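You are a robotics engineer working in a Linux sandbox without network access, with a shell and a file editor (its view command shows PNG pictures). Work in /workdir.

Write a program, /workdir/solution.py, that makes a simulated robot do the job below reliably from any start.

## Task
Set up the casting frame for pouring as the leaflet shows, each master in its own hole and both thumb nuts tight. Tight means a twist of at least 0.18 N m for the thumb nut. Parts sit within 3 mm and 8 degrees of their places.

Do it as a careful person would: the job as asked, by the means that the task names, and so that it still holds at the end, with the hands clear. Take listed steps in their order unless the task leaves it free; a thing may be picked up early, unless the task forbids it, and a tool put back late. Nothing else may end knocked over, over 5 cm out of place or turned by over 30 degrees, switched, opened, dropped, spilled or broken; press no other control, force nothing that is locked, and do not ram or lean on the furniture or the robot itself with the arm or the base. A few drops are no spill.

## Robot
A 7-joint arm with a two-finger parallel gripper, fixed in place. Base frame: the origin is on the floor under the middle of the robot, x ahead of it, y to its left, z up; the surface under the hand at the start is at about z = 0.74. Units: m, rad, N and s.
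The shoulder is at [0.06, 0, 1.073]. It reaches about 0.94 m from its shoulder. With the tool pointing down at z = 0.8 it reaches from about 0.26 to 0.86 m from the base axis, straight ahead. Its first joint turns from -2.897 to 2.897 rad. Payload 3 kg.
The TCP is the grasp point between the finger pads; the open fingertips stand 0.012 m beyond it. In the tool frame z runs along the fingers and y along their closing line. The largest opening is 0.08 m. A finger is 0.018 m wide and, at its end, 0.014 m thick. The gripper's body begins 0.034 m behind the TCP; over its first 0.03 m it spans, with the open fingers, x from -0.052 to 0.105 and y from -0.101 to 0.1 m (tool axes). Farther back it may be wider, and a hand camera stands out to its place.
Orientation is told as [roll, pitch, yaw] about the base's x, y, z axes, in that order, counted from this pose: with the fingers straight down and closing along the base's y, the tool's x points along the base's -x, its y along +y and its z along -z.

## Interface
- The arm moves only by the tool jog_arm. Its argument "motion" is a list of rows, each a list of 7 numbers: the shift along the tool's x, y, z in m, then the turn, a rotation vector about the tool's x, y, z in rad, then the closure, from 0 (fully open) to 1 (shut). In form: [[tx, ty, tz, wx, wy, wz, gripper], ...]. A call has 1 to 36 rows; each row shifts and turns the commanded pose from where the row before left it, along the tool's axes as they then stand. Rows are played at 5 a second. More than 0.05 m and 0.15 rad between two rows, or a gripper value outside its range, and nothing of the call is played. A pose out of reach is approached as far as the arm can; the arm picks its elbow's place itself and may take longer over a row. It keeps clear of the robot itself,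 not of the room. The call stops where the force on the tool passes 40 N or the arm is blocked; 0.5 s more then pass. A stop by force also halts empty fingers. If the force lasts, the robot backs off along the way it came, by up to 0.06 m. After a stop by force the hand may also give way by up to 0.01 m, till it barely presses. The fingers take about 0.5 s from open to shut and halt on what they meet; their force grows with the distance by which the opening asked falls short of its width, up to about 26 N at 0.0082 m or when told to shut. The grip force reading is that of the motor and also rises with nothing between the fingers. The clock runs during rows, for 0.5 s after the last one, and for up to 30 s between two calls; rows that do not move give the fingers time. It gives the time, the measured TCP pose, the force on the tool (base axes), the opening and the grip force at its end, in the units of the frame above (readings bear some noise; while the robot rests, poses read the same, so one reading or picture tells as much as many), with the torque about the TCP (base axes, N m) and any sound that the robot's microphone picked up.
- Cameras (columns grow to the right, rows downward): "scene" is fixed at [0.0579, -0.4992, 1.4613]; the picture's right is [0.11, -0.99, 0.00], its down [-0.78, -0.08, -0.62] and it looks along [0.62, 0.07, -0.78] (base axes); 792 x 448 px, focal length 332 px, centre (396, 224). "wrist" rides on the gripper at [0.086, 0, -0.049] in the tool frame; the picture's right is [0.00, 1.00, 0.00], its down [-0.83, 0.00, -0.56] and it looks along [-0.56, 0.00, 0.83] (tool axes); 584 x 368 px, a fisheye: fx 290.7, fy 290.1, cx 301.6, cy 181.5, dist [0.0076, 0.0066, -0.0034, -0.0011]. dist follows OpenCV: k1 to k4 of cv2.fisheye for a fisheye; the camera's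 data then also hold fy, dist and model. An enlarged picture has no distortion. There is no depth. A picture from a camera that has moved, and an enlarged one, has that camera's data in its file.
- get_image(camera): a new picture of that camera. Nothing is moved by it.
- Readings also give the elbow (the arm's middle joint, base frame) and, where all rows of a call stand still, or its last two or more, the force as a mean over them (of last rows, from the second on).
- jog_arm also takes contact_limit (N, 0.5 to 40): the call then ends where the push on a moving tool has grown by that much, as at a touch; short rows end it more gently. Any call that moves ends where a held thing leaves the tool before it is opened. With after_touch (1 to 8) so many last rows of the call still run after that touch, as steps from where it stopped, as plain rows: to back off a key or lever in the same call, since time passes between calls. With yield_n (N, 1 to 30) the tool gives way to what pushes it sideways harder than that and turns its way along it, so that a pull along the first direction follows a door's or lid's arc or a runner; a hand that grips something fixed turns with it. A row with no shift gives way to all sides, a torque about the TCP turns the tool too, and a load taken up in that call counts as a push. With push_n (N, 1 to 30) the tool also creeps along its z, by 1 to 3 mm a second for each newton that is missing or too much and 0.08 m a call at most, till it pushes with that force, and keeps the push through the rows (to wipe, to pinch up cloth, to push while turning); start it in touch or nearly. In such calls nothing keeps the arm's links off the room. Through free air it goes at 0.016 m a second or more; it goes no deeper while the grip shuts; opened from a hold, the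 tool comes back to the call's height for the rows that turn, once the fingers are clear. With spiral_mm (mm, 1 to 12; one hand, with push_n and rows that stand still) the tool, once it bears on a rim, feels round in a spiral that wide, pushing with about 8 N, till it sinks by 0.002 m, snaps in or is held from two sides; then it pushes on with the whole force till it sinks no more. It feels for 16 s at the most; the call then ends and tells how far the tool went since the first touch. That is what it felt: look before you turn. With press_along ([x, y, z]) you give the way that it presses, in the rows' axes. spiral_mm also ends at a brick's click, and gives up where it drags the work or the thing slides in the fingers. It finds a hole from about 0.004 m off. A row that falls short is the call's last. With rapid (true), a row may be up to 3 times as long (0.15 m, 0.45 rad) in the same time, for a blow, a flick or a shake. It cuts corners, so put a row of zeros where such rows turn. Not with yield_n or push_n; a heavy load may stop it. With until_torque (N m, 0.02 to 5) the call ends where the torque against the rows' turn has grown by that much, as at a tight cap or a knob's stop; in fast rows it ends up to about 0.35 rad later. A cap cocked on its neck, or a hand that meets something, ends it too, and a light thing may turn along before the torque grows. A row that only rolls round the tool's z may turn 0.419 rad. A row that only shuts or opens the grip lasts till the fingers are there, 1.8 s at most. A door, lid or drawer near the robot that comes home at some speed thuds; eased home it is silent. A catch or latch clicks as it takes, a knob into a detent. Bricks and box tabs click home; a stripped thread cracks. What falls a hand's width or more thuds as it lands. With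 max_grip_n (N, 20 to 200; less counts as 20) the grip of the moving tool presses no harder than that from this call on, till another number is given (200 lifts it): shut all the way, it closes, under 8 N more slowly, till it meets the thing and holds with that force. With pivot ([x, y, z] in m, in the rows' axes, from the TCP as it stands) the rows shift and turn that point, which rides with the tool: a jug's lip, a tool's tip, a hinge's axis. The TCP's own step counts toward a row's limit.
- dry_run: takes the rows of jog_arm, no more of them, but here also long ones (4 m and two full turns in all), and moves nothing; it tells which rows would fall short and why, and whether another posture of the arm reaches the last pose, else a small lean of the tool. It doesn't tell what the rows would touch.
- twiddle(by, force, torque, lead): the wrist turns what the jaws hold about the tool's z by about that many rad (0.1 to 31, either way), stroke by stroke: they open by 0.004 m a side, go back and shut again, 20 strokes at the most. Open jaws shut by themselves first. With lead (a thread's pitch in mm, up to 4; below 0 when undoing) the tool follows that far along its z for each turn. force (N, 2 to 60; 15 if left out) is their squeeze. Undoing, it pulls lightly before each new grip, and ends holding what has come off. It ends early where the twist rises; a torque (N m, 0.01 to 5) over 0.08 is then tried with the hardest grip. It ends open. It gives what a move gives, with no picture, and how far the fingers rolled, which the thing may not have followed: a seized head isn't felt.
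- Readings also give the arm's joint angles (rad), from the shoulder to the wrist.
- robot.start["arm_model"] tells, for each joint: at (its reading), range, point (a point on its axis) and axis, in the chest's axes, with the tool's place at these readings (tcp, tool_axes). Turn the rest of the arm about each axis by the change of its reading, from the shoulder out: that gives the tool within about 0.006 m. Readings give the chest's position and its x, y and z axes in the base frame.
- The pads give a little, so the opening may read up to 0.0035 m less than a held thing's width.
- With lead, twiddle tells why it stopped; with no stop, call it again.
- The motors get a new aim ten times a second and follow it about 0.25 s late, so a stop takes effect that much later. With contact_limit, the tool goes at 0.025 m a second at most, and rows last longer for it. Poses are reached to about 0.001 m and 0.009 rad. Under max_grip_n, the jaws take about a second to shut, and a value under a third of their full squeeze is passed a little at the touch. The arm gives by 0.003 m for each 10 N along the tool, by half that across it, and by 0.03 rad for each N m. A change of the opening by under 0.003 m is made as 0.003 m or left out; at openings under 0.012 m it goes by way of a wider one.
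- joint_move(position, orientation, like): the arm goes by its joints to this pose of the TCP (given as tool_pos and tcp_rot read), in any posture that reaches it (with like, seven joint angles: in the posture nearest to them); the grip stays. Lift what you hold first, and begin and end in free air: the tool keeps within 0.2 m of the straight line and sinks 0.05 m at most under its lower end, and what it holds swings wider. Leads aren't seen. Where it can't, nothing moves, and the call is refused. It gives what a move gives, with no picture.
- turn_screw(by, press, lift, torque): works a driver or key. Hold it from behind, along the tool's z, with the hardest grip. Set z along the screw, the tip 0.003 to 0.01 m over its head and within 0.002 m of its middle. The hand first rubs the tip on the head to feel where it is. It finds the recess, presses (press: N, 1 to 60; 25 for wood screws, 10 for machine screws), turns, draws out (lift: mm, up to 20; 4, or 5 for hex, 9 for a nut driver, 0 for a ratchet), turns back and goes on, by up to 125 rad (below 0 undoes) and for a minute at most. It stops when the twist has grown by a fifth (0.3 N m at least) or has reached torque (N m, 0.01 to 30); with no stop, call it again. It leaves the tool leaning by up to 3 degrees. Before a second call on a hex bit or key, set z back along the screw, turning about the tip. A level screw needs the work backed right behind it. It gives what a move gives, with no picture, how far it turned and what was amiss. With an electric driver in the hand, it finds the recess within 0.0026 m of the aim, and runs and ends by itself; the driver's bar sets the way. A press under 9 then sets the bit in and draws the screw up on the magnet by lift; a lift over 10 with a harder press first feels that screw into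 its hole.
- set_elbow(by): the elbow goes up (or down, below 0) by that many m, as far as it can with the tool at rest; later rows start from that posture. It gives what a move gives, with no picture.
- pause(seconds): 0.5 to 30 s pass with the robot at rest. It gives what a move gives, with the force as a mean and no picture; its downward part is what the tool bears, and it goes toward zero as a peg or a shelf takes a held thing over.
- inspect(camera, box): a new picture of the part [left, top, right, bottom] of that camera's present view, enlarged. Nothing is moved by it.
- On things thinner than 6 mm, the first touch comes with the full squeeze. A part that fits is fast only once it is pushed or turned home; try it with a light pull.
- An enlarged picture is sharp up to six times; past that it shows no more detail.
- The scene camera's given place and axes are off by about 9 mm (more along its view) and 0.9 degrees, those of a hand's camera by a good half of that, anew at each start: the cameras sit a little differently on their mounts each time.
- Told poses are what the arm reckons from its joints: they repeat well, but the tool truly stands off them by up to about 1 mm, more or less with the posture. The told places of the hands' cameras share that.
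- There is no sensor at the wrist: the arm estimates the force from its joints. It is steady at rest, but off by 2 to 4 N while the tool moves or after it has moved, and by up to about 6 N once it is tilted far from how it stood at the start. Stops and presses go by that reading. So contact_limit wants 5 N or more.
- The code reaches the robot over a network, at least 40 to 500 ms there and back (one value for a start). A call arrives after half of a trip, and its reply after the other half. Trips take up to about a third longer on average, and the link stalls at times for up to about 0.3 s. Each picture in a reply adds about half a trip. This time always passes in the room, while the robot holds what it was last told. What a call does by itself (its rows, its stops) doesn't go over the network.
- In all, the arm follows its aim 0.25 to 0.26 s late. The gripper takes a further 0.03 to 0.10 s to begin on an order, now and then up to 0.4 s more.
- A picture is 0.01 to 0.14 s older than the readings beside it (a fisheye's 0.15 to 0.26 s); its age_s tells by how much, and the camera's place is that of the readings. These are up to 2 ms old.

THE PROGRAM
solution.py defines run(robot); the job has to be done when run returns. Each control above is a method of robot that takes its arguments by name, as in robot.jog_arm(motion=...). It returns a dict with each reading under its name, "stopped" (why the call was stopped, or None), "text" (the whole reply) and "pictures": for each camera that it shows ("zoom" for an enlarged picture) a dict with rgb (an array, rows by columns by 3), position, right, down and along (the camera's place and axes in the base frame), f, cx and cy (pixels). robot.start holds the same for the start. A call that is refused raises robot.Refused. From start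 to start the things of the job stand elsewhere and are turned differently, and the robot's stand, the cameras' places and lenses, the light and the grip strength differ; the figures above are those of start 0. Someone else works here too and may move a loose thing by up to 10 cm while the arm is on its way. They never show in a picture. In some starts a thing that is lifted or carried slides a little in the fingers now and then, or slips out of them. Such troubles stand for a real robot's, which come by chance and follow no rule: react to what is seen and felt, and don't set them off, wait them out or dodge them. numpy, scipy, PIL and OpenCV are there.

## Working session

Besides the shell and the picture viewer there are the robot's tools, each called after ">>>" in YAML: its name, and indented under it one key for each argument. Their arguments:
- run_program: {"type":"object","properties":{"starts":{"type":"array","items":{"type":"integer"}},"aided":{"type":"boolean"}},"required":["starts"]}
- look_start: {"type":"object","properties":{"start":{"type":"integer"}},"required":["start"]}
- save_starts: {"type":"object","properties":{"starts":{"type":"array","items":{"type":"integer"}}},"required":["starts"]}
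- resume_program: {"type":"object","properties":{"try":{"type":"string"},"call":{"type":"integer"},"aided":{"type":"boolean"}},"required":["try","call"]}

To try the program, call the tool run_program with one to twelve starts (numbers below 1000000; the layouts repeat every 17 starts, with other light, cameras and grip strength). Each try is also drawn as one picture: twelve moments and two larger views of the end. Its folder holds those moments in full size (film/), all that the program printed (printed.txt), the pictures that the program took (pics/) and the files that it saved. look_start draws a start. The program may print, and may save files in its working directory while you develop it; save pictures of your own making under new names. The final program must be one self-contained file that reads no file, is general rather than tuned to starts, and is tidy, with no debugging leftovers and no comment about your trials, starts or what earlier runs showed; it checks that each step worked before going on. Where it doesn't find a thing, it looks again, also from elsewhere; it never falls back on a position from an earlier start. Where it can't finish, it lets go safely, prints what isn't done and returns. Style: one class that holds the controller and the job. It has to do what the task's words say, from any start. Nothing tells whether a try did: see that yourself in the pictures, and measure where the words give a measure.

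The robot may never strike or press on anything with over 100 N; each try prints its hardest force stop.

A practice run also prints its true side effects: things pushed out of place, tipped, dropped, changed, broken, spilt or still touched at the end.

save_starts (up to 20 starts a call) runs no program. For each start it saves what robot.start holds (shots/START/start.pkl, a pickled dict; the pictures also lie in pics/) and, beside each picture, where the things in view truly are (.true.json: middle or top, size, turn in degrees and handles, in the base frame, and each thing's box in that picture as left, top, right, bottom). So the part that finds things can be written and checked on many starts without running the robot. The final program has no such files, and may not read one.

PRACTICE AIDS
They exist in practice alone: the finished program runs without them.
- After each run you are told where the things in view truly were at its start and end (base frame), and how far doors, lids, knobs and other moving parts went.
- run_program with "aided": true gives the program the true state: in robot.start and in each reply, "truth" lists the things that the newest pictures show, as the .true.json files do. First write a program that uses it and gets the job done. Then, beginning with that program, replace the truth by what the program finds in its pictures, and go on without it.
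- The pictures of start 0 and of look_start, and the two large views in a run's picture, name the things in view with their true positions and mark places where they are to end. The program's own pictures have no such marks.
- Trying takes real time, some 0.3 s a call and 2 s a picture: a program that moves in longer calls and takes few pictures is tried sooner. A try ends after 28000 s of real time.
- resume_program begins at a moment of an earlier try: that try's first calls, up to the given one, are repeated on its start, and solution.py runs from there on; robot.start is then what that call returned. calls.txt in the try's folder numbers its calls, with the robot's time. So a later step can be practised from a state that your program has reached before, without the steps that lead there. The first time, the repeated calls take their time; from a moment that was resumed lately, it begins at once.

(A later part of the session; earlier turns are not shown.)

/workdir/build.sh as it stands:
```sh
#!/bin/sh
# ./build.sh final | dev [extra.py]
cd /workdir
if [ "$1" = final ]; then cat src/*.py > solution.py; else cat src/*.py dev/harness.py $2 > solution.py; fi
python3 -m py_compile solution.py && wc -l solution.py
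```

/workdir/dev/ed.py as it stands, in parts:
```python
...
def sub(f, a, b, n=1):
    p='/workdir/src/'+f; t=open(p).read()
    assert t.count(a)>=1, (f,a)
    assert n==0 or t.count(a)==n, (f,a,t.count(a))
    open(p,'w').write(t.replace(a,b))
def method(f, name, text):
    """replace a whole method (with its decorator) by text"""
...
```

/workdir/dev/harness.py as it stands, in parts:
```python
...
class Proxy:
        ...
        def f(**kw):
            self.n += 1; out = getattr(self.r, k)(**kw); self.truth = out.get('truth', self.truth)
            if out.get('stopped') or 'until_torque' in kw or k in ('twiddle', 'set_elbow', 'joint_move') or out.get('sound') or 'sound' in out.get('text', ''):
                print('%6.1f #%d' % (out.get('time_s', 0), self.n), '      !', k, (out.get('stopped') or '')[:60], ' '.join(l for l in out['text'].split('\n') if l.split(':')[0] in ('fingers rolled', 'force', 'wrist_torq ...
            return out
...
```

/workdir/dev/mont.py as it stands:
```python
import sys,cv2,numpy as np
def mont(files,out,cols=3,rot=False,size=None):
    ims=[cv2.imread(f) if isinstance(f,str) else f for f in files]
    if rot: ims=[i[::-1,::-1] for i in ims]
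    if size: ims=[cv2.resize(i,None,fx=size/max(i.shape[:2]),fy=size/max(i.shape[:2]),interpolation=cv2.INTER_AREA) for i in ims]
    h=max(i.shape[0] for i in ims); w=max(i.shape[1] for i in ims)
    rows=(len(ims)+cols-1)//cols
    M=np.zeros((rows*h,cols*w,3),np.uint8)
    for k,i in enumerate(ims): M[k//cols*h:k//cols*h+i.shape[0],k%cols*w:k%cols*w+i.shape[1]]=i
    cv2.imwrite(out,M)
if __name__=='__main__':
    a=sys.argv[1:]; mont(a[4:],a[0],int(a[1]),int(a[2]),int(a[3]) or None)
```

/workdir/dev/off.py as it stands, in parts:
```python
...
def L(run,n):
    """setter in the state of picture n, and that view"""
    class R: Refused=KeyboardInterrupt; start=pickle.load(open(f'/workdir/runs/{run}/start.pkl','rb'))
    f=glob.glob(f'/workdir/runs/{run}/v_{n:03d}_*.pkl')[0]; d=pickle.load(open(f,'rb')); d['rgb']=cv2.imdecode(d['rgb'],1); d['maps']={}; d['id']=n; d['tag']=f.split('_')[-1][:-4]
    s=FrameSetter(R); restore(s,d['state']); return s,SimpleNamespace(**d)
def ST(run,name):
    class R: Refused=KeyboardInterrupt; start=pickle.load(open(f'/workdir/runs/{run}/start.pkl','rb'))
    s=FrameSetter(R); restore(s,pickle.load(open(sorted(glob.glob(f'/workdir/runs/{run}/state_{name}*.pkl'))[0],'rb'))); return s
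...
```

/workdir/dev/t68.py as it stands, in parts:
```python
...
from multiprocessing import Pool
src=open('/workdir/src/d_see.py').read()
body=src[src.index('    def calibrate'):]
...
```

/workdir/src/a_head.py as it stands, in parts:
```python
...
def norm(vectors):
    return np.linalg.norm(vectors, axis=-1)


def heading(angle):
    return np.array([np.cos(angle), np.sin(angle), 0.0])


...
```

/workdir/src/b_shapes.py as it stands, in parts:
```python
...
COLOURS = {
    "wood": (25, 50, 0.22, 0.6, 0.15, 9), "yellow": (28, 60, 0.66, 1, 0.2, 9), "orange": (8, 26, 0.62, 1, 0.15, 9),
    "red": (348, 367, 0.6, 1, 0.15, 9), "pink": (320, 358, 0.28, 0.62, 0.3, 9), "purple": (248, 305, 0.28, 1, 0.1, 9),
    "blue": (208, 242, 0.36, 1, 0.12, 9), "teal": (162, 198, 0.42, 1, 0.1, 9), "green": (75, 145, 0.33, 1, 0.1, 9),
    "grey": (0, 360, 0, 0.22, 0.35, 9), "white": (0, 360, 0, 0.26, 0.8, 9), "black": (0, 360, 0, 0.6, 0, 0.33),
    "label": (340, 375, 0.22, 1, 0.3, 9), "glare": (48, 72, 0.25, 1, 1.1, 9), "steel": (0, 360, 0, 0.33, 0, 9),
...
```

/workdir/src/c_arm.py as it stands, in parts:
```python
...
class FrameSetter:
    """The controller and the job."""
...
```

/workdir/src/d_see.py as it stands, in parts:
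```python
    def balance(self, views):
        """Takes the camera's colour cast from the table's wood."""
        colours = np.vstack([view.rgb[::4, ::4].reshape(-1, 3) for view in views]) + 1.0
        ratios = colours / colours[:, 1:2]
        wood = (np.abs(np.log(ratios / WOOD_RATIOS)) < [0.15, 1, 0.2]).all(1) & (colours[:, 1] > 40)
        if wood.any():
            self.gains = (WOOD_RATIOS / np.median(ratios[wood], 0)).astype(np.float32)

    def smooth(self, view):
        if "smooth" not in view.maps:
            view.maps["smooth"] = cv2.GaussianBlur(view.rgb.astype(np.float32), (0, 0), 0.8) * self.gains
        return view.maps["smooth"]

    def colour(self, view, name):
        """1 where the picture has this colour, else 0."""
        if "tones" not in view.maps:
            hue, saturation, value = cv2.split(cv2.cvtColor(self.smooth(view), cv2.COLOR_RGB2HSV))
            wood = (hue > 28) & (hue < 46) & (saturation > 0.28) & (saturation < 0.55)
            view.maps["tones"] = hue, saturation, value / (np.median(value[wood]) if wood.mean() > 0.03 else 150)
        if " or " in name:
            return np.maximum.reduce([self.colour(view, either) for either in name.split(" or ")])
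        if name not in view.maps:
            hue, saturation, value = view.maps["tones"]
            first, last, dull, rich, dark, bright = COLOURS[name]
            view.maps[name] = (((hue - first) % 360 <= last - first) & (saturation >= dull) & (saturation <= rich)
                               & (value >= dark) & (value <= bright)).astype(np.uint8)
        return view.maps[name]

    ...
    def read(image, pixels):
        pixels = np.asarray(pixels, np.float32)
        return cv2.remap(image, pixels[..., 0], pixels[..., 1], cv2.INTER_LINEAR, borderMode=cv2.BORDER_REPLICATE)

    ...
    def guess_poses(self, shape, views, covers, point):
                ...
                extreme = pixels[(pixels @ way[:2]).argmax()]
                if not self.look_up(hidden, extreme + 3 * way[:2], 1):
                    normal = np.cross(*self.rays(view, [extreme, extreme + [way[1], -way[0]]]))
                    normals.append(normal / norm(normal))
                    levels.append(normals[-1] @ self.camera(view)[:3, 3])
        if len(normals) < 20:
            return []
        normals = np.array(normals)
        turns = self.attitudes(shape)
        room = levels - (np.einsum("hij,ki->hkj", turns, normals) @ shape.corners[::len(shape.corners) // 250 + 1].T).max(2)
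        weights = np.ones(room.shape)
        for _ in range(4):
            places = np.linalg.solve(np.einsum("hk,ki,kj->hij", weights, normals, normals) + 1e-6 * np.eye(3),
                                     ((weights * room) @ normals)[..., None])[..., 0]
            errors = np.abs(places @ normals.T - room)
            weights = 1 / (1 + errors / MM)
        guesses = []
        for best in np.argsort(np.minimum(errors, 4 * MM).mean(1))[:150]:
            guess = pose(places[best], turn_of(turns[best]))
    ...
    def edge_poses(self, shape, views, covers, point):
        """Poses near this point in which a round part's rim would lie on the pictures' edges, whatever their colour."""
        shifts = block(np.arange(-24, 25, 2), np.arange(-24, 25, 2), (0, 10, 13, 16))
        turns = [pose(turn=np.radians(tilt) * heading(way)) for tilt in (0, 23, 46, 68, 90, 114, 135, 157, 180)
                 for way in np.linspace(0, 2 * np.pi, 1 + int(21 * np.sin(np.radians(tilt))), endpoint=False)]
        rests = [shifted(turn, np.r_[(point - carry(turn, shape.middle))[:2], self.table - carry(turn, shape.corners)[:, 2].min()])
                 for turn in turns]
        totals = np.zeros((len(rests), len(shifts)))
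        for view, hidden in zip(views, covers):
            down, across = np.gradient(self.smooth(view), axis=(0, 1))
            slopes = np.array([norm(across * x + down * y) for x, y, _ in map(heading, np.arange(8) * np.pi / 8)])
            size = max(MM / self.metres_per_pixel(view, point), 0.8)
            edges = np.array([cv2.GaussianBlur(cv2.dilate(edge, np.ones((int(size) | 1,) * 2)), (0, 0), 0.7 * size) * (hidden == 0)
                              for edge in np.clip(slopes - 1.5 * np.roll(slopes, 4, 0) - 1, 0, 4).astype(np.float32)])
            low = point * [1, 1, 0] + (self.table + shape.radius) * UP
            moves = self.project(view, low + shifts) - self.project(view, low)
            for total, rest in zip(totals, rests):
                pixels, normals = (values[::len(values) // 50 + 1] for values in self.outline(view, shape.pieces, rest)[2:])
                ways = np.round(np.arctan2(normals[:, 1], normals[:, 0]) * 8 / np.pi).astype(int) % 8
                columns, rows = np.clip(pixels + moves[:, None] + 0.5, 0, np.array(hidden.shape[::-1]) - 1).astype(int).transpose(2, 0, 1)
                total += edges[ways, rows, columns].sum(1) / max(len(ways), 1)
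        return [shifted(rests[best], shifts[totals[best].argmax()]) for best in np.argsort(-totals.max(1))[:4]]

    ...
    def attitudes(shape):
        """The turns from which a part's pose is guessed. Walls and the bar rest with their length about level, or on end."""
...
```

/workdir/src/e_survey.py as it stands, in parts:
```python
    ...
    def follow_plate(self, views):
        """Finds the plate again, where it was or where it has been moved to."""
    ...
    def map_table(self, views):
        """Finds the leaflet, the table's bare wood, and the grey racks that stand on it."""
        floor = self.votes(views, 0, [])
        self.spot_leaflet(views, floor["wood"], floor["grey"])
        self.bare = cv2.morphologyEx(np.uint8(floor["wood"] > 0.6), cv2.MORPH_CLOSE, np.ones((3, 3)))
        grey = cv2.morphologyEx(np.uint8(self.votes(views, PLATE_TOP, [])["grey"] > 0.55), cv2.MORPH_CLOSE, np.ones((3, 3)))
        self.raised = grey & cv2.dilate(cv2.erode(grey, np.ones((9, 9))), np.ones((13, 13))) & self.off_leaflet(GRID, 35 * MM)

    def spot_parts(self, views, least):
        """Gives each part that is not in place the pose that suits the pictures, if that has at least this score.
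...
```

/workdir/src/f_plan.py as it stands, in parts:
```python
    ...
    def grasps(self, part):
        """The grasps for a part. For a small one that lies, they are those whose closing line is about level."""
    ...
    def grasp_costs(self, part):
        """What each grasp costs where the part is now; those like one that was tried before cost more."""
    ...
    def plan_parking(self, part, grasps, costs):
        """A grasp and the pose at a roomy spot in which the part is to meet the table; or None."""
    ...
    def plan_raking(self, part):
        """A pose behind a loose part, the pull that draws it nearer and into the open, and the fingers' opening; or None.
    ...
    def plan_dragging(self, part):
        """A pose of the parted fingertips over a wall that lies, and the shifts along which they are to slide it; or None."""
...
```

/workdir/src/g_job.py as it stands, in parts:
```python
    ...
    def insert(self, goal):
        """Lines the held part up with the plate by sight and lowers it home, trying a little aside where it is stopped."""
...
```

```bash
cd /workdir && df -h . /tmp | cat && du -sh runs && ls -d runs/034* && free -g | cat && for d in runs/034*; do echo $d $(ls $d | wc -l) $(tail -1 $d/log.txt 2>/dev/null | cut -c1-100); done
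```

```text
Filesystem      Size  Used Avail Use% Mounted on
/dev/vda        252G   17G   65G  20% /
/dev/vda        252G   17G   65G  20% /
15G	runs
runs/034_start1037
runs/034_start1038
runs/034_start1039
runs/034_start1040
runs/034_start1041
runs/034_start1042
runs/034_start1043
runs/034_start1044
runs/034_start1045
runs/034_start1046
runs/034_start1047
runs/034_start1048
               total        used        free      shared  buff/cache   available
Mem:               3           0           3           0           0           3
Swap:              0           0           0
runs/034_start1037 29 93.1 #48 fit_plate v12 0.77 moved [0.1 0.2 -0.0 y0.0 t0.0]
runs/034_start1038 29 80.1 #48 fit_plate v12 0.80 moved [-0.1 0.2 0.0 y-0.0 t0.0]
runs/034_start1039 28 84.3 #46 fit_plate v11 0.80 moved [0.2 -0.0 0.0 y-0.0 t0.0]
runs/034_start1040 29 83.9 #48 fit_plate v12 0.79 moved [0.3 0.1 -0.0 y-0.0 t0.0]
runs/034_start1041 29 78.8 #48 fit_plate v12 0.81 moved [-0.2 0.2 0.0 y-0.0 t0.0]
runs/034_start1042 29 98.4 #48 fit_plate v12 0.79 moved [0.1 -0.1 0.0 y-0.0 t0.0]
runs/034_start1043 29 77.1 #48 fit_plate v12 0.79 moved [0.1 0.1 -0.0 y-0.0 t0.0]
runs/034_start1044 29 77.7 #48 fit_plate v12 0.77 moved [0.0 0.2 0.0 y0.0 t0.0]
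runs/034_start1045 303 2190.9 #868 END real 2643
runs/034_start1046 29 81.2 #48 fit_plate v12 0.77 moved [0.2 -0.0 0.0 y-0.1 t0.0]
runs/034_start1047 29 93.0 #48 fit_plate v12 0.80 moved [-0.1 0.1 0.0 y-0.0 t0.0]
runs/034_start1048 29 87.3 #48 fit_plate v12 0.79 moved [-0.0 0.2 -0.0 y-0.0 t0.0]
```

```bash
cd /workdir && cat > /tmp/e3.py <<'E'
import sys; sys.path.insert(0,'/workdir/dev')
from ed import *
method('d_see.py','colour','''    def colour(self, view, name):
        """1 where the picture has this colour, or one of these colours, else 0."""
        if "colours" not in view.maps:
            hue, saturation, value = cv2.split(cv2.cvtColor(self.smooth(view), cv2.COLOR_RGB2HSV))
            wood = (hue > 28) & (hue < 46) & (saturation > 0.28) & (saturation < 0.55)
            value /= np.median(value[wood]) if wood.mean() > 0.03 else 150
            view.maps["colours"] = sum(
                np.uint16(1 << bit) * (((hue >= first) & (hue <= last) | (hue <= last - 360)) & (saturation >= dull)
                                       & (saturation <= rich) & (value >= dark) & (value <= bright))
                for bit, (first, last, dull, rich, dark, bright) in enumerate(COLOURS.values()))
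        bits = sum(1 << list(COLOURS).index(either) for either in name.split(" or "))
        return np.uint8(view.maps["colours"] & bits > 0)
''')
sub('d_see.py','''        turns = self.attitudes(shape)
        room = levels - (np.einsum("hij,ki->hkj", turns, normals) @ shape.corners[::len(shape.corners) // 250 + 1].T).max(2)
''','''        turns, corners = self.attitudes(shape), shape.corners[::len(shape.corners) // 250 + 1]
        room = levels - np.stack([(normal @ turns @ corners.T).max(1) for normal in normals], 1)
''')
E
cat dev/ed.py; python3 /tmp/e3.py && cd dev && python3 t122.py | head -8 && cat > t123.py <<'E'
import sys
from off import *
import resource
old={}
exec(compile(''.join(open(f).read() for f in sorted(glob.glob('/workdir/bak/c13_2/*.py'))),'old','exec'),old)
bad=0; ta=tb=0
for run,n in [('034_start1045',k) for k in (13,20,26,29,60,100,150)]+[('032_start1030',k) for k in (5,163,164,170)]:
    s,v=L(run,n); _,w=L(run,n)
    for name in [*COLOURS,'teal or orange','yellow or glare','steel or black']:
        t=time.process_time(); a=s.colour(v,name); ta+=time.process_time()-t
        t=time.process_time(); b=old['FrameSetter'].colour(s,w,name) if ' or ' not in name else np.maximum.reduce([old['FrameSetter'].colour(s,w,k) for k in name.split(' or ')]); tb+=time.process_time()-t
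        assert a.dtype==b.dtype==np.uint8 and v.maps['colours'].dtype==np.uint16
        bad+=(a!=b).sum()
print('pixels that differ',bad,ta,tb)
E
python3 t123.py
```

```text
import re
def sub(f, a, b, n=1):
    p='/workdir/src/'+f; t=open(p).read()
    assert t.count(a)>=1, (f,a)
    assert n==0 or t.count(a)==n, (f,a,t.count(a))
    open(p,'w').write(t.replace(a,b))
def method(f, name, text):
    """replace a whole method (with its decorator) by text"""
    p='/workdir/src/'+f; t=open(p).read()
    m=re.search(r'(    @staticmethod\n)?    def %s\(.*?(?=\n\n    (?:def |@|# ----)|\n\n\ndef |\n?\Z)'%name, t, re.S)
    assert m,(f,name)
    new=t[:m.start()]+text.strip('\n')+t[m.end():]
    if not text.strip(): new=t[:m.start()].rstrip('\n')+t[m.end():]
    open(p,'w').write(new)
import 140.359375 107.375
loaded 13 [(584, 584, 3), (584, 584, 3), (584, 584, 3), (368, 584, 3), (368, 584, 3), (368, 584, 3), (368, 584, 3), (368, 584, 3), (368, 584, 3), (368, 584, 3), (368, 584, 3), (368, 584, 3), (368, 584, 3)] 140.359375 119.6484375
follow 0.22458261499999965 153.78125 153.98828125
map 2.692137245 194.32421875 194.5625
spot 22.111615228 333.55078125 177.52734375
[]
177.52734375
cone 2592 0.7 333.55078125 178.84765625
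pixels that differ 0 0.1270662999999992 0.511003800000001
```

```bash
cd /workdir/dev && cat > t124.py <<'E'
from off import *
import tracemalloc, collections
peaks=collections.defaultdict(float); stack=[]
def wr(name):
    raw=FrameSetter.__dict__[name]; f=getattr(FrameSetter,name)
    def g(*a,**k):
        c,p=tracemalloc.get_traced_memory()
        for e in stack: e[1]=max(e[1],p)
        tracemalloc.reset_peak(); stack.append([c,c])
        r=f(*a,**k); e=stack.pop(); p=max(e[1],tracemalloc.get_traced_memory()[1])
        peaks[name]=max(peaks[name],(p-e[0])/1e6)
        for o in stack: o[1]=max(o[1],p)
        return r
    setattr(FrameSetter,name,staticmethod(g) if isinstance(raw,staticmethod) else g)
for n in 'votes spots map_table spot_parts fit_anew guess_poses edge_poses fit cover lookalikes outline grasp_costs plan_placing plan_parking plan_raking plan_dragging sliding_route free_run hindrance effort relief is_vacant spot_leaflet search_plate'.split(): wr(n)
run='034_start1037'
fs=sorted(glob.glob(f'/workdir/runs/{run}/v_*.pkl'))
ns=[int(f.split('/')[-1][2:5]) for f in fs if 'survey' in f or 'frameviews' in f]
s,_=L(run,ns[-1]); views=[L(run,n)[1] for n in ns]
tracemalloc.start()
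s.balance(views); s.follow_plate(views); s.map_table(views); s.spot_parts(views,0.42)
s=ST('032_start1030','0564_plan'); w=s.parts[8]; s.plan_dragging(w); p=s.parts[2]; s.plan_raking(p); s.plan_parking(p,s.grasps(p),s.grasp_costs(p)); s.plan_raking(s.parts[12])
print({k:round(v) for k,v in peaks.items()})
E
python3 t124.py
```

```text
{'outline': 1, 'cover': 1, 'search_plate': 11, 'lookalikes': 1, 'votes': 49, 'spots': 20, 'fit': 2, 'spot_leaflet': 16, 'map_table': 54, 'is_vacant': 1, 'fit_anew': 91, 'guess_poses': 7, 'edge_poses': 89, 'spot_parts': 151, 'relief': 44, 'hindrance': 26, 'effort': 26, 'sliding_route': 78, 'plan_dragging': 78, 'free_run': 14, 'plan_raking': 30, 'grasp_costs': 28, 'plan_parking': 28}
```

```bash
cd /workdir && python3 - <<'E'
import sys; sys.path.insert(0,'/workdir/dev')
from ed import *
sub('d_see.py','''            slopes = np.array([norm(across * x + down * y) for x, y, _ in map(heading, np.arange(8) * np.pi / 8)])
''','''            slopes = np.array([norm(across * x + down * y) for x, y, _ in np.float32([heading(way * np.pi / 8) for way in range(8)])])
''')
sub('d_see.py','''np.clip(slopes - 1.5 * np.roll(slopes, 4, 0) - 1, 0, 4).astype(np.float32)])''','''np.clip(slopes - 1.5 * np.roll(slopes, 4, 0) - 1, 0, 4)])''')
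E
cd dev && python3 t122.py | sed -n 3,8p; cd .. && ./build.sh dev && mkdir -p bak/c13_3 && cp src/*.py bak/c13_3/ && rm -rf runs/00[0-9]_* runs/01[0-9]_* 2>/dev/null; du -sh runs
```

```text
follow 0.2084250390000002 153.83984375 154.09765625
map 2.627930999 194.51953125 194.66796875
spot 21.665801284 298.45703125 177.6328125
[]
177.6328125
cone 2592 0.7 298.45703125 178.953125
2062 solution.py
10G	runs
```

>>> run_program:
  starts: [1054,1055,1056,1057,1058,1059,1060,1061,1063,1064]

```text
start 1054: the program ran to its end; ended at 1599 s after 837 calls; force stops 0; side effects: none; picture: runs/035_start1054/film.png
truly, at the start (base frame, m): casting plate middle [0.638, -0.043, 0.794], turned -88.0 degrees; locating cone middle [0.802, -0.122, 0.754], turned 135.0 degrees; owl master middle [0.618, -0.555, 0.77], turned 51.0 degrees; cat master middle [0.567, -0.214, 0.768], turned -113.0 degrees; rabbit master middle [0.501, -0.138, 0.767], turned 132.0 degrees; penguin master middle [0.784, -0.413, 0.767], turned -34.0 degrees; mushroom master middle [0.739, -0.293, 0.765], turned -140.0 degrees; pawn master middle [0.707, -0.37, 0.769], turned -22.0 degrees; locating cone middle [0.665, -0.511, 0.754], turned 177.0 degrees; long wall middle [0.657, 0.231, 0.782], turned -101.0 degrees; short wall middle [0.563, 0.25, 0.782], turned -101.0 degrees; long wall middle [0.704, 0.221, 0.782], turned -101.0 degrees; short wall middle [0.61, 0.24, 0.782], turned -101.0 degrees; clamp bar middle [0.457, -0.367, 0.746], turned 107.0 degrees; thumb nut middle [0.457, 0.14, 0.747], turned 84.0 degrees; thumb nut middle [0.802, -0.056, 0.747], turned 137.0 degrees
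truly, at the end (base frame, m): casting plate middle [0.635, -0.044, 0.794], turned -88.0 degrees; owl master middle [0.614, -0.027, 0.779], turned -86.0 degrees; cat master middle [0.617, -0.064, 0.777], turned -88.0 degrees; rabbit master middle [0.619, -0.098, 0.776], turned -87.0 degrees; penguin master middle [0.653, 0.011, 0.777], turned -87.0 degrees; mushroom master middle [0.654, -0.026, 0.774], turned -90.0 degrees; pawn master middle [0.656, -0.061, 0.779], turned 49.0 degrees; locating cone middle [0.613, 0.01, 0.764], turned -170.0 degrees; long wall middle [0.59, -0.045, 0.785], turned -88.0 degrees; short wall middle [0.638, -0.122, 0.785], turned -178.0 degrees; long wall middle [0.68, -0.041, 0.785], turned -88.0 degrees; short wall middle [0.632, 0.036, 0.785], turned -178.0 degrees; clamp bar middle [0.635, -0.044, 0.827], turned -87.0 degrees; thumb nut middle [0.64, -0.149, 0.84], turned 57.0 degrees; thumb nut middle [0.631, 0.062, 0.84], turned 104.0 degrees; wall holder middle [0.634, 0.236, 0.75], turned -101.0 degrees
The casting frame is set up.

start 1055: the program ran to its end; ended at 1866 s after 938 calls; force stops 0; side effects: none; picture: runs/035_start1055/film.png
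truly, at the start (base frame, m): casting plate middle [0.633, -0.095, 0.794], turned -99.0 degrees; locating cone middle [0.805, -0.371, 0.754], turned 82.0 degrees; owl master middle [0.424, -0.35, 0.77], turned -140.0 degrees; cat master middle [0.779, -0.215, 0.768], turned -67.0 degrees; rabbit master middle [0.502, -0.34, 0.767], turned 150.0 degrees; penguin master middle [0.806, -0.48, 0.767], turned -4.0 degrees; mushroom master middle [0.672, -0.432, 0.759], turned 54.0 degrees; pawn master middle [0.759, -0.052, 0.769], turned 38.0 degrees; locating cone middle [0.517, -0.26, 0.754], turned 29.0 degrees; long wall middle [0.678, 0.182, 0.782], turned -84.0 degrees; short wall middle [0.583, 0.172, 0.782], turned -84.0 degrees; long wall middle [0.726, 0.187, 0.782], turned -84.0 degrees; short wall middle [0.631, 0.177, 0.782], turned -84.0 degrees; clamp bar middle [0.717, -0.371, 0.746], turned -94.0 degrees; thumb nut middle [0.477, -0.083, 0.747], turned 176.0 degrees; thumb nut middle [0.454, 0.017, 0.747], turned -88.0 degrees
truly, at the end (base frame, m): casting plate middle [0.631, -0.094, 0.794], turned -99.0 degrees; locating cone middle [0.62, -0.038, 0.764], turned -121.0 degrees; owl master middle [0.613, -0.073, 0.779], turned -99.0 degrees; cat master middle [0.61, -0.111, 0.777], turned -98.0 degrees; rabbit master middle [0.605, -0.145, 0.776], turned -99.0 degrees; mushroom master middle [0.654, -0.081, 0.774], turned -96.0 degrees; pawn master middle [0.648, -0.115, 0.779], turned 69.0 degrees; locating cone middle [0.643, -0.151, 0.764], turned 26.0 degrees; long wall middle [0.676, -0.101, 0.785], turned -99.0 degrees; short wall middle [0.644, -0.016, 0.785], turned 171.0 degrees; long wall middle [0.587, -0.087, 0.785], turned -99.0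 degrees; short wall middle [0.619, -0.172, 0.785], turned 171.0 degrees; clamp bar middle [0.631, -0.095, 0.827], turned 81.0 degrees; thumb nut middle [0.615, -0.199, 0.84], turned 109.0 degrees; thumb nut middle [0.648, 0.01, 0.84], turned -110.0 degrees; wall holder middle [0.655, 0.18, 0.75], turned -84.0 degrees
Trying again: the cone has been moved.
The casting frame is set up.

start 1056: the program ran to its end; ended at 1705 s after 899 calls; force stops 0; side effects: none; picture: runs/035_start1056/film.png
truly, at the start (base frame, m): casting plate middle [0.754, -0.118, 0.794], turned 0.0 degrees; locating cone middle [0.465, -0.407, 0.754], turned -129.0 degrees; owl master middle [0.513, -0.228, 0.77], turned 154.0 degrees; cat master middle [0.583, -0.457, 0.768], turned -13.0 degrees; rabbit master middle [0.764, -0.38, 0.767], turned 102.0 degrees; penguin master middle [0.49, -0.044, 0.767], turned -159.0 degrees; mushroom master middle [0.677, -0.465, 0.765], turned -29.0 degrees; pawn master middle [0.557, -0.1, 0.769], turned 117.0 degrees; locating cone middle [0.868, -0.227, 0.754], turned -2.0 degrees; long wall middle [0.691, 0.286, 0.782], turned -85.0 degrees; short wall middle [0.595, 0.278, 0.782], turned -85.0 degrees; long wall middle [0.739, 0.29, 0.782], turned -85.0 degrees; short wall middle [0.643, 0.282, 0.782], turned -85.0 degrees; clamp bar middle [0.803, -0.419, 0.746], turned -98.0 degrees; thumb nut middle [0.767, -0.002, 0.747], turned -49.0 degrees; thumb nut middle [0.574, 0.028, 0.747], turned -119.0 degrees
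truly, at the end (base frame, m): casting plate middle [0.725, -0.115, 0.794], turned 0.0 degrees; locating cone middle [0.778, -0.095, 0.764], turned -85.0 degrees; owl master middle [0.707, -0.136, 0.779], turned 0.0 degrees; cat master middle [0.745, -0.134, 0.777], turned 1.0 degrees; rabbit master middle [0.779, -0.133, 0.776], turned 0.0 degrees; penguin master middle [0.67, -0.095, 0.777], turned 1.0 degrees; mushroom master middle [0.707, -0.095, 0.774], turned 2.0 degrees; pawn master middle [0.742, -0.095, 0.779], turned 119.0 degrees; locating cone middle [0.671, -0.136, 0.764], turned 68.0 degrees; long wall middle [0.725, -0.16, 0.785], turned -180.0 degrees; short wall middle [0.804, -0.115, 0.785], turned -90.0 degrees; long wall middle [0.725, -0.07, 0.785], turned -180.0 degrees; short wall middle [0.646, -0.116, 0.785], turned 90.0 degrees; clamp bar middle [0.724, -0.116, 0.827], turned 0.0 degrees; thumb nut middle [0.619, -0.116, 0.84], turned -83.0 degrees; thumb nut middle [0.831, -0.115, 0.84], turned -98.0 degrees
The casting frame is set up.

start 1057: the program ran to its end; ended at 1822 s after 826 calls; force stops 0; side effects: none; picture: runs/035_start1057/film.png
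truly, at the start (base frame, m): casting plate middle [0.615, -0.086, 0.794], turned -95.0 degrees; locating cone middle [0.525, -0.406, 0.754], turned 168.0 degrees; owl master middle [0.368, -0.259, 0.77], turned -138.0 degrees; cat master middle [0.795, -0.327, 0.768], turned 70.0 degrees; rabbit master middle [0.785, -0.168, 0.767], turned 171.0 degrees; penguin master middle [0.494, -0.25, 0.767], turned 12.0 degrees; mushroom master middle [0.799, -0.394, 0.765], turned -170.0 degrees; pawn master middle [0.46, -0.327, 0.769], turned -146.0 degrees; locating cone middle [0.679, -0.301, 0.754], turned 116.0 degrees; long wall middle [0.659, 0.18, 0.782], turned -82.0 degrees; short wall middle [0.564, 0.167, 0.782], turned -82.0 degrees; long wall middle [0.707, 0.186, 0.782], turned -82.0 degrees; short wall middle [0.611, 0.174, 0.782], turned -82.0 degrees; clamp bar middle [0.721, -0.35, 0.746], turned -107.0 degrees; thumb nut middle [0.475, 0.122, 0.747], turned 61.0 degrees; thumb nut middle [0.764, -0.038, 0.747], turned -89.0 degrees
truly, at the end (base frame, m): casting plate middle [0.613, -0.085, 0.794], turned -95.0 degrees; owl master middle [0.594, -0.065, 0.779], turned -94.0 degrees; cat master middle [0.593, -0.103, 0.777], turned -96.0 degrees; rabbit master middle [0.59, -0.137, 0.776], turned -96.0 degrees; penguin master middle [0.639, -0.033, 0.777], turned -95.0 degrees; mushroom master middle [0.635, -0.07, 0.774], turned -96.0 degrees; pawn master middle [0.632, -0.105, 0.779], turned -73.0 degrees; locating cone middle [0.599, -0.029, 0.764], turned 137.0 degrees; long wall middle [0.569, -0.08, 0.785], turned -96.0 degrees; short wall middle [0.621, -0.006, 0.785], turned 175.0 degrees; long wall middle [0.658, -0.089, 0.785], turned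 -95.0 degrees; short wall middle [0.606, -0.163, 0.785], turned 175.0 degrees; clamp bar middle [0.613, -0.085, 0.827], turned -95.0 degrees; thumb nut middle [0.603, -0.19, 0.84], turned 23.0 degrees; thumb nut middle [0.623, 0.021, 0.84], turned 96.0 degrees; wall holder middle [0.635, 0.177, 0.75], turned -82.0 degrees
The casting frame is set up.

start 1058: the program ran to its end; ended at 1875 s after 966 calls; force stops 0; side effects: none; picture: runs/035_start1058/film.png
truly, at the start (base frame, m): casting plate middle [0.703, 0.005, 0.794], turned 91.0 degrees; locating cone middle [0.513, 0.01, 0.754], turned -103.0 degrees; owl master middle [0.725, -0.317, 0.77], turned -79.0 degrees; cat master middle [0.844, -0.442, 0.768], turned -147.0 degrees; rabbit master middle [0.845, -0.093, 0.767], turned 64.0 degrees; penguin master middle [0.548, -0.329, 0.767], turned 179.0 degrees; mushroom master middle [0.841, -0.385, 0.765], turned 111.0 degrees; pawn master middle [0.566, -0.187, 0.769], turned -65.0 degrees; locating cone middle [0.715, -0.166, 0.754], turned -148.0 degrees; long wall middle [0.615, 0.26, 0.782], turned -98.0 degrees; short wall middle [0.52, 0.274, 0.782], turned -98.0 degrees; long wall middle [0.662, 0.254, 0.782], turned -98.0 degrees; short wall middle [0.567, 0.267, 0.782], turned -98.0 degrees; clamp bar middle [0.802, -0.29, 0.746], turned 67.0 degrees; thumb nut middle [0.563, -0.113, 0.747], turned 20.0 degrees; thumb nut middle [0.814, -0.031, 0.747], turned -32.0 degrees
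truly, at the end (base frame, m): casting plate middle [0.7, 0.006, 0.794], turned 91.0 degrees; locating cone middle [0.679, 0.06, 0.764], turned -14.0 degrees; owl master middle [0.721, -0.011, 0.779], turned 91.0 degrees; cat master middle [0.718, 0.026, 0.777], turned 93.0 degrees; rabbit master middle [0.717, 0.061, 0.776], turned 91.0 degrees; penguin master middle [0.68, -0.048, 0.777], turned 91.0 degrees; mushroom master middle [0.68, -0.011, 0.774], turned 91.0 degrees; pawn master middle [0.68, 0.024, 0.779], turned 2.0 degrees; long wall middle [0.745, 0.006, 0.785], turned -89.0 degrees; short wall middle [0.698, 0.085, 0.785], turned -179.0 degrees; long wall middle [0.655, 0.005, 0.785], turned -89.0 degrees; short wall middle [0.701, -0.073, 0.785], turned -179.0 degrees; clamp bar middle [0.7, 0.006, 0.827], turned 91.0 degrees; thumb nut middle [0.698, 0.112, 0.84], turned -17.0 degrees; thumb nut middle [0.701, -0.1, 0.84], turned 119.0 degrees; wall holder middle [0.591, 0.264, 0.75], turned -98.0 degrees
The casting frame is set up.

start 1059: the program ran to its end; ended at 1954 s after 1005 calls; force stops 0; side effects: none; picture: runs/035_start1059/film.png
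truly, at the start (base frame, m): casting plate middle [0.662, 0.012, 0.794], turned -90.0 degrees; locating cone middle [0.808, -0.177, 0.754], turned -7.0 degrees; owl master middle [0.711, -0.381, 0.77], turned -104.0 degrees; cat master middle [0.82, 0.038, 0.768], turned 178.0 degrees; rabbit master middle [0.754, -0.172, 0.767], turned 79.0 degrees; penguin master middle [0.521, -0.36, 0.767], turned -77.0 degrees; mushroom master middle [0.522, 0.008, 0.765], turned -35.0 degrees; pawn master middle [0.516, -0.064, 0.769], turned -99.0 degrees; locating cone middle [0.698, -0.251, 0.754], turned -103.0 degrees; long wall middle [0.659, 0.33, 0.782], turned -103.0 degrees; short wall middle [0.566, 0.351, 0.782], turned -103.0 degrees; long wall middle [0.706, 0.319, 0.782], turned -103.0 degrees; short wall middle [0.612, 0.34, 0.782], turned -103.0 degrees; clamp bar middle [0.434, -0.218, 0.746], turned 52.0 degrees; thumb nut middle [0.776, 0.149, 0.747], turned 65.0 degrees; thumb nut middle [0.552, 0.109, 0.747], turned -62.0 degrees
truly, at the end (base frame, m): casting plate middle [0.659, 0.014, 0.794], turned -90.0 degrees; owl master middle [0.638, 0.032, 0.779], turned -90.0 degrees; cat master middle [0.64, -0.006, 0.777], turned -91.0 degrees; rabbit master middle [0.641, -0.04, 0.776], turned -90.0 degrees; penguin master middle [0.68, 0.068, 0.777], turned -90.0 degrees; mushroom master middle [0.679, 0.031, 0.774], turned -90.0 degrees; pawn master middle [0.679, -0.004, 0.779], turned -48.0 degrees; locating cone middle [0.639, 0.068, 0.764], turned 0.0 degrees; long wall middle [0.614, 0.014, 0.785], turned -90.0 degrees; short wall middle [0.659, -0.065, 0.785], turned -180.0 degrees; long wall middle [0.704, 0.014, 0.785], turned -90.0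 degrees; short wall middle [0.659, 0.093, 0.785], turned -180.0 degrees; clamp bar middle [0.659, 0.014, 0.827], turned 90.0 degrees; thumb nut middle [0.659, 0.12, 0.84], turned -15.0 degrees; thumb nut middle [0.659, -0.092, 0.84], turned 0.0 degrees; casting frame leaflet middle [0.958, 0.071, 0.873], turned -88.0 degrees
Trying again: the cone has been moved.
Trying again: the clamp bar slipped out of the fingers.
The casting frame is set up.

start 1060: the program ran to its end; ended at 1715 s after 862 calls; force stops 0; side effects: none; picture: runs/035_start1060/film.png
truly, at the start (base frame, m): casting plate middle [0.667, -0.075, 0.794], turned -91.0 degrees; owl master middle [0.488, -0.304, 0.77], turned -96.0 degrees; cat master middle [0.617, -0.531, 0.768], turned -154.0 degrees; rabbit master middle [0.491, -0.464, 0.767], turned 81.0 degrees; penguin master middle [0.541, -0.536, 0.767], turned 146.0 degrees; mushroom master middle [0.711, -0.448, 0.765], turned -164.0 degrees; pawn master middle [0.808, -0.025, 0.769], turned -141.0 degrees; locating cone middle [0.775, -0.471, 0.754], turned 102.0 degrees; long wall middle [0.686, 0.246, 0.782], turned -67.0 degrees; short wall middle [0.597, 0.208, 0.782], turned -67.0 degrees; long wall middle [0.73, 0.265, 0.782], turned -67.0 degrees; short wall middle [0.641, 0.227, 0.782], turned -67.0 degrees; clamp bar middle [0.801, -0.391, 0.746], turned -80.0 degrees; thumb nut middle [0.549, -0.121, 0.747], turned -2.0 degrees; thumb nut middle [0.506, -0.021, 0.747], turned 4.0 degrees; master holder middle [0.605, -0.355, 0.748], turned -90.0 degrees
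truly, at the end (base frame, m): casting plate middle [0.665, -0.075, 0.794], turned -91.0 degrees; owl master middle [0.644, -0.057, 0.779], turned -90.0 degrees; cat master middle [0.646, -0.094, 0.777], turned -91.0 degrees; rabbit master middle [0.646, -0.128, 0.776], turned -92.0 degrees; penguin master middle [0.686, -0.021, 0.777], turned -89.0 degrees; mushroom master middle [0.685, -0.058, 0.774], turned -89.0 degrees; pawn master middle [0.685, -0.093, 0.779], turned -98.0 degrees; locating cone middle [0.645, -0.02, 0.764], turned 123.0 degrees; long wall middle [0.62, -0.074, 0.785], turned -91.0 degrees; short wall middle [0.664, -0.153, 0.785], turned 179.0 degrees; long wall middle [0.71, -0.075, 0.785], turned -91.0 degrees; short wall middle [0.666, 0.004, 0.785], turned 179.0 degrees; clamp bar middle [0.665, -0.075, 0.827], turned -91.0 degrees; thumb nut middle [0.666, 0.031, 0.84], turned -23.0 degrees; thumb nut middle [0.664, -0.181, 0.84], turned -77.0 degrees; casting frame leaflet middle [0.961, -0.095, 0.873], turned -88.0 degrees
Trying again: the thumb nut has been moved.
The casting frame is set up.

start 1061: the program ran to its end; ended at 1409 s after 731 calls; force stops 0; side effects: none; picture: runs/035_start1061/film.png
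truly, at the start (base frame, m): casting plate middle [0.656, -0.209, 0.794], turned -94.0 degrees; locating cone middle [0.449, -0.32, 0.754], turned 143.0 degrees; owl master middle [0.437, -0.472, 0.77], turned -94.0 degrees; cat master middle [0.468, -0.194, 0.768], turned -139.0 degrees; rabbit master middle [0.808, -0.281, 0.767], turned -177.0 degrees; penguin master middle [0.721, -0.371, 0.767], turned -4.0 degrees; mushroom master middle [0.668, -0.6, 0.752], turned -73.0 degrees; pawn master middle [0.799, -0.13, 0.769], turned -44.0 degrees; locating cone middle [0.805, -0.383, 0.754], turned 156.0 degrees; long wall middle [0.689, 0.101, 0.782], turned -125.0 degrees; short wall middle [0.61, 0.157, 0.782], turned -125.0 degrees; long wall middle [0.728, 0.073, 0.782], turned -125.0 degrees; short wall middle [0.649, 0.129, 0.782], turned -125.0 degrees; clamp bar middle [0.734, -0.531, 0.746], turned -105.0 degrees; thumb nut middle [0.803, -0.214, 0.747], turned 35.0 degrees; thumb nut middle [0.532, -0.242, 0.747], turned -161.0 degrees
truly, at the end (base frame, m): casting plate middle [0.656, -0.209, 0.794], turned -94.0 degrees; locating cone middle [0.54, -0.384, 0.75], turned 167.0 degrees; owl master middle [0.451, -0.539, 0.751], turned -18.0 degrees; cat master middle [0.468, -0.194, 0.768], turned -139.0 degrees; rabbit master middle [0.808, -0.281, 0.767], turned -177.0 degrees; mushroom master middle [0.677, -0.193, 0.774], turned -93.0 degrees; pawn master middle [0.675, -0.228, 0.779], turned -1.0 degrees; locating cone middle [0.672, -0.264, 0.764], turned 106.0 degrees; long wall middle [0.689, 0.101, 0.782], turned -125.0 degrees; short wall middle [0.61, 0.157, 0.782], turned -125.0 degrees; long wall middle [0.728, 0.073, 0.782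], turned -125.0 degrees; short wall middle [0.649, 0.129, 0.782], turned -125.0 degrees; clamp bar middle [0.734, -0.531, 0.746], turned -105.0 degrees; thumb nut middle [0.803, -0.214, 0.747], turned 35.0 degrees; thumb nut middle [0.532, -0.242, 0.747], turned -161.0 degrees; master holder middle [0.605, -0.455, 0.748], turned -90.0 degrees
Trying again: the cone has been moved.
Trying again: the mushroom slipped out of the fingers.
Trying again: the cone slipped out of the fingers.
Trying again: there is no way to grasp the cone.
Trying again: there is no way to grasp the cone.
Trying again: there is no way to grasp the cone.
Trying again: there is no way to grasp the cone.
Trying again: there is no way to grasp the cone.
Trying again: there is no way to grasp the cone.
Trying again: there is no way to grasp the cone.
Trying again: there is no way to grasp the cone.
Trying again: there is no way to grasp the cone.
Stopped, since there were too many setbacks. Not done: placing the cone, placing the rabbit, placing the owl, placing the cat, placing the long wall, placing the long wall, placing the short wall, placing the short wall, placing the clamp bar, placing the thumb nut, placing the thumb nut, tightening the nuts.

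start 1063: the program ran to its end; ended at 1596 s after 830 calls; force stops 0; side effects: none; picture: runs/035_start1063/film.png
truly, at the start (base frame, m): casting plate middle [0.7, -0.129, 0.794], turned -86.0 degrees; locating cone middle [0.371, -0.399, 0.754], turned 177.0 degrees; owl master middle [0.874, -0.356, 0.77], turned -133.0 degrees; cat master middle [0.415, -0.207, 0.768], turned -53.0 degrees; rabbit master middle [0.558, -0.065, 0.767], turned 92.0 degrees; penguin master middle [0.761, -0.45, 0.767], turned -136.0 degrees; mushroom master middle [0.584, -0.165, 0.765], turned -4.0 degrees; pawn master middle [0.525, -0.009, 0.769], turned 142.0 degrees; locating cone middle [0.391, -0.296, 0.754], turned -155.0 degrees; long wall middle [0.739, 0.192, 0.782], turned -81.0 degrees; short wall middle [0.644, 0.177, 0.782], turned -81.0 degrees; long wall middle [0.786, 0.199, 0.782], turned -81.0 degrees; short wall middle [0.691, 0.184, 0.782], turned -81.0 degrees; clamp bar middle [0.715, -0.425, 0.746], turned -90.0 degrees; thumb nut middle [0.533, -0.246, 0.747], turned -13.0 degrees; thumb nut middle [0.472, -0.073, 0.747], turned -71.0 degrees
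truly, at the end (base frame, m): casting plate middle [0.697, -0.127, 0.794], turned -86.0 degrees; locating cone middle [0.673, -0.075, 0.764], turned 49.0 degrees; owl master middle [0.675, -0.11, 0.779], turned -86.0 degrees; cat master middle [0.68, -0.148, 0.777], turned -87.0 degrees; rabbit master middle [0.683, -0.182, 0.776], turned -86.0 degrees; penguin master middle [0.713, -0.071, 0.777], turned -85.0 degrees; mushroom master middle [0.716, -0.108, 0.774], turned -84.0 degrees; pawn master middle [0.718, -0.143, 0.779], turned -178.0 degrees; locating cone middle [0.721, -0.179, 0.764], turned -79.0 degrees; long wall middle [0.742, -0.123, 0.785], turned -86.0 degrees; short wall middle [0.703, -0.206, 0.785], turned -176.0 degrees; long wall middle [0.652, -0.13, 0.785], turned 94.0 degrees; short wall middle [0.691, -0.048, 0.785], turned -176.0 degrees; clamp bar middle [0.697, -0.127, 0.827], turned 94.0 degrees; thumb nut middle [0.705, -0.233, 0.84], turned 39.0 degrees; thumb nut middle [0.689, -0.021, 0.84], turned -173.0 degrees
The casting frame is set up.

start 1064: the program ran to its end; ended at 2071 s after 1071 calls; force stops 0; side effects: none; picture: runs/035_start1064/film.png
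truly, at the start (base frame, m): casting plate middle [0.66, 0.015, 0.794], turned -90.0 degrees; locating cone middle [0.771, -0.011, 0.754], turned 167.0 degrees; owl master middle [0.472, -0.331, 0.77], turned 154.0 degrees; cat master middle [0.797, -0.376, 0.768], turned -157.0 degrees; rabbit master middle [0.663, -0.385, 0.767], turned -173.0 degrees; penguin master middle [0.413, -0.107, 0.767], turned 104.0 degrees; mushroom master middle [0.71, -0.185, 0.765], turned 97.0 degrees; pawn master middle [0.557, 0.133, 0.769], turned -100.0 degrees; locating cone middle [0.455, -0.062, 0.754], turned -78.0 degrees; long wall middle [0.551, 0.304, 0.782], turned -89.0 degrees; short wall middle [0.455, 0.303, 0.782], turned -89.0 degrees; long wall middle [0.599, 0.304, 0.782], turned -89.0 degrees; short wall middle [0.503, 0.303, 0.782], turned -89.0 degrees; clamp bar middle [0.824, -0.295, 0.746], turned -168.0 degrees; thumb nut middle [0.513, 0.045, 0.747], turned -144.0 degrees; thumb nut middle [0.403, 0.047, 0.747], turned -72.0 degrees
truly, at the end (base frame, m): casting plate middle [0.657, 0.017, 0.794], turned -91.0 degrees; locating cone middle [0.638, 0.071, 0.764], turned 162.0 degrees; owl master middle [0.636, 0.036, 0.779], turned -91.0 degrees; cat master middle [0.638, -0.003, 0.777], turned -90.0 degrees; rabbit master middle [0.638, -0.037, 0.776], turned -91.0 degrees; penguin master middle [0.678, 0.071, 0.777], turned -90.0 degrees; mushroom master middle [0.677, 0.034, 0.774], turned -88.0 degrees; pawn master middle [0.677, -0.001, 0.779], turned -70.0 degrees; long wall middle [0.702, 0.017, 0.785], turned -91.0 degrees; short wall middle [0.656, -0.062, 0.785], turned 179.0 degrees; long wall middle [0.612, 0.018, 0.785], turned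 -91.0 degrees; short wall middle [0.658, 0.096, 0.785], turned 179.0 degrees; clamp bar middle [0.657, 0.017, 0.827], turned -91.0 degrees; thumb nut middle [0.658, 0.123, 0.84], turned 177.0 degrees; thumb nut middle [0.656, -0.089, 0.84], turned -102.0 degrees; casting frame leaflet middle [0.897, 0.048, 0.873], turned -90.0 degrees
Trying again: the long wall does not go home.
Trying again: the clamp bar slipped out of the fingers.
The casting frame is set up.
```

```bash
cd /workdir && cut -c1-200 runs/035_start1061/log.txt | grep -v " lower False\| fit v\|fit_plate\|empty_hand\|is_home True" | tail -75 | head -50; ls runs/035_start1061 | grep state | tail -28 | head -12
```

```text
 657.5 #341  insert [0.3 0.0 -0.2 y-0.0 t0.4]
 663.3 #345  ===== pawn move 1 3 real 657
 672.7 #351  fit_anew v114 [675.8 -227.3 748.8 y3.6 t0.1] 0.94
 672.7 #351  ===== cone move 0 4 real 664
 684.5 #357  fit_anew v117 [449.0 -417.2 756.0 y-177.6 t115.7] 0.90
 684.5 #357  plan_parking cone at [-0.9  7.3  7.9] pitch 104 w 19.7 goal [385.7 -602.1 751.3 y-89.4 t98.5]
 707.5 #367  pick width 18.9 force [0.7, 0.3, -1.4] [-10.1  -0.    5.3] [ 85.1 -75.7 -66.5]
 710.1 #368       ! jog_arm stopped in row 8: the held thing left the tool; the commande force: [0.8, 0.1, -0.3] wrist_torque: [0.04, -0.06, 0.11] width: 0.0 heard: thud
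 710.1 #368  SETBACK in travel the cone slipped out of the fingers
 749.0 #396  spot_parts v121 missing [] tilted ['cone[537.1 -397.5 748.8 y-12.5 t87.2]', 'owl[458.1 -509.7 753.1 y-18.8 t94.9]']
 749.0 #396  ===== review
 781.5 #402  review []
 781.5 #402  ===== cone move 1 4 real 749
 792.5 #408  fit_anew v137 [537.7 -397.0 749.6 y-13.2 t89.6] 0.85
 792.5 #408  plan_parking cone None
 792.5 #408  SETBACK in advance there is no way to grasp the cone
 832.7 #436  spot_parts v140 missing [] tilted ['cone[537.0 -397.3 750.9 y-14.0 t93.2]', 'owl[458.4 -509.4 753.2 y-18.4 t94.6]']
 832.7 #436  ===== review
 857.8 #442  review []
 857.8 #442  ===== cone move 2 4 real 808
 868.7 #448  fit_anew v156 [537.4 -397.2 749.5 y166.2 t91.0] 0.80
 868.7 #448  plan_parking cone None
 868.7 #448  SETBACK in advance there is no way to grasp the cone
 908.7 #476  spot_parts v159 missing [] tilted ['cone[537.1 -397.6 749.0 y-13.6 t90.2]', 'owl[458.0 -509.8 752.8 y-18.7 t94.9]']
 908.7 #476  ===== review
 933.2 #482  review []
 933.2 #482  ===== cone move 3 4 real 865
 944.0 #488  fit_anew v175 [537.6 -397.1 749.8 y166.6 t90.6] 0.91
 944.0 #488  plan_parking cone None
 944.0 #488  SETBACK in advance there is no way to grasp the cone
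 984.0 #516  spot_parts v178 missing [] tilted ['cone[537.2 -397.4 749.9 y166.2 t92.1]', 'owl[458.6 -509.8 752.5 y-18.6 t94.2]']
 984.0 #516  ===== review
1010.4 #522  review []
1010.4 #522  ===== cone move 4 4 real 925
1021.4 #528  fit_anew v194 [537.6 -397.1 749.9 y167.2 t89.6] 0.88
1021.4 #528  plan_parking cone None
1021.4 #528  SETBACK in advance there is no way to grasp the cone
1061.1 #556  spot_parts v197 missing [] tilted ['cone[537.4 -397.4 749.9 y-14.3 t93.4]', 'owl[458.2 -509.9 752.8 y-19.1 t95.0]']
1061.1 #556  ===== review
1084.7 #562  review []
1084.7 #562  ===== cone move 5 4 real 980
1095.5 #568  fit_anew v213 [537.5 -397.0 750.1 y-13.6 t90.8] 0.85
1095.5 #568  plan_parking cone None
1095.5 #568  SETBACK in advance there is no way to grasp the cone
1134.7 #596  spot_parts v216 missing [] tilted ['cone[537.1 -397.5 749.5 y-13.4 t91.1]', 'owl[458.0 -509.8 752.9 y-18.3 t94.3]']
1134.7 #596  ===== review
1160.1 #602  review []
1160.1 #602  ===== cone move 6 4 real 1038
1171.0 #608  fit_anew v232 [537.7 -397.1 749.7 y166.5 t91.0] 0.87
1171.0 #608  plan_parking cone None
state_0482_advance.pkl
state_0488_empty_hand.pkl
state_0488_plan_placing.pkl
state_0516_review.pkl
state_0522_advance.pkl
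state_0528_empty_hand.pkl
state_0528_plan_placing.pkl
state_0556_review.pkl
state_0562_advance.pkl
state_0568_empty_hand.pkl
state_0568_plan_placing.pkl
state_0596_review.pkl
```

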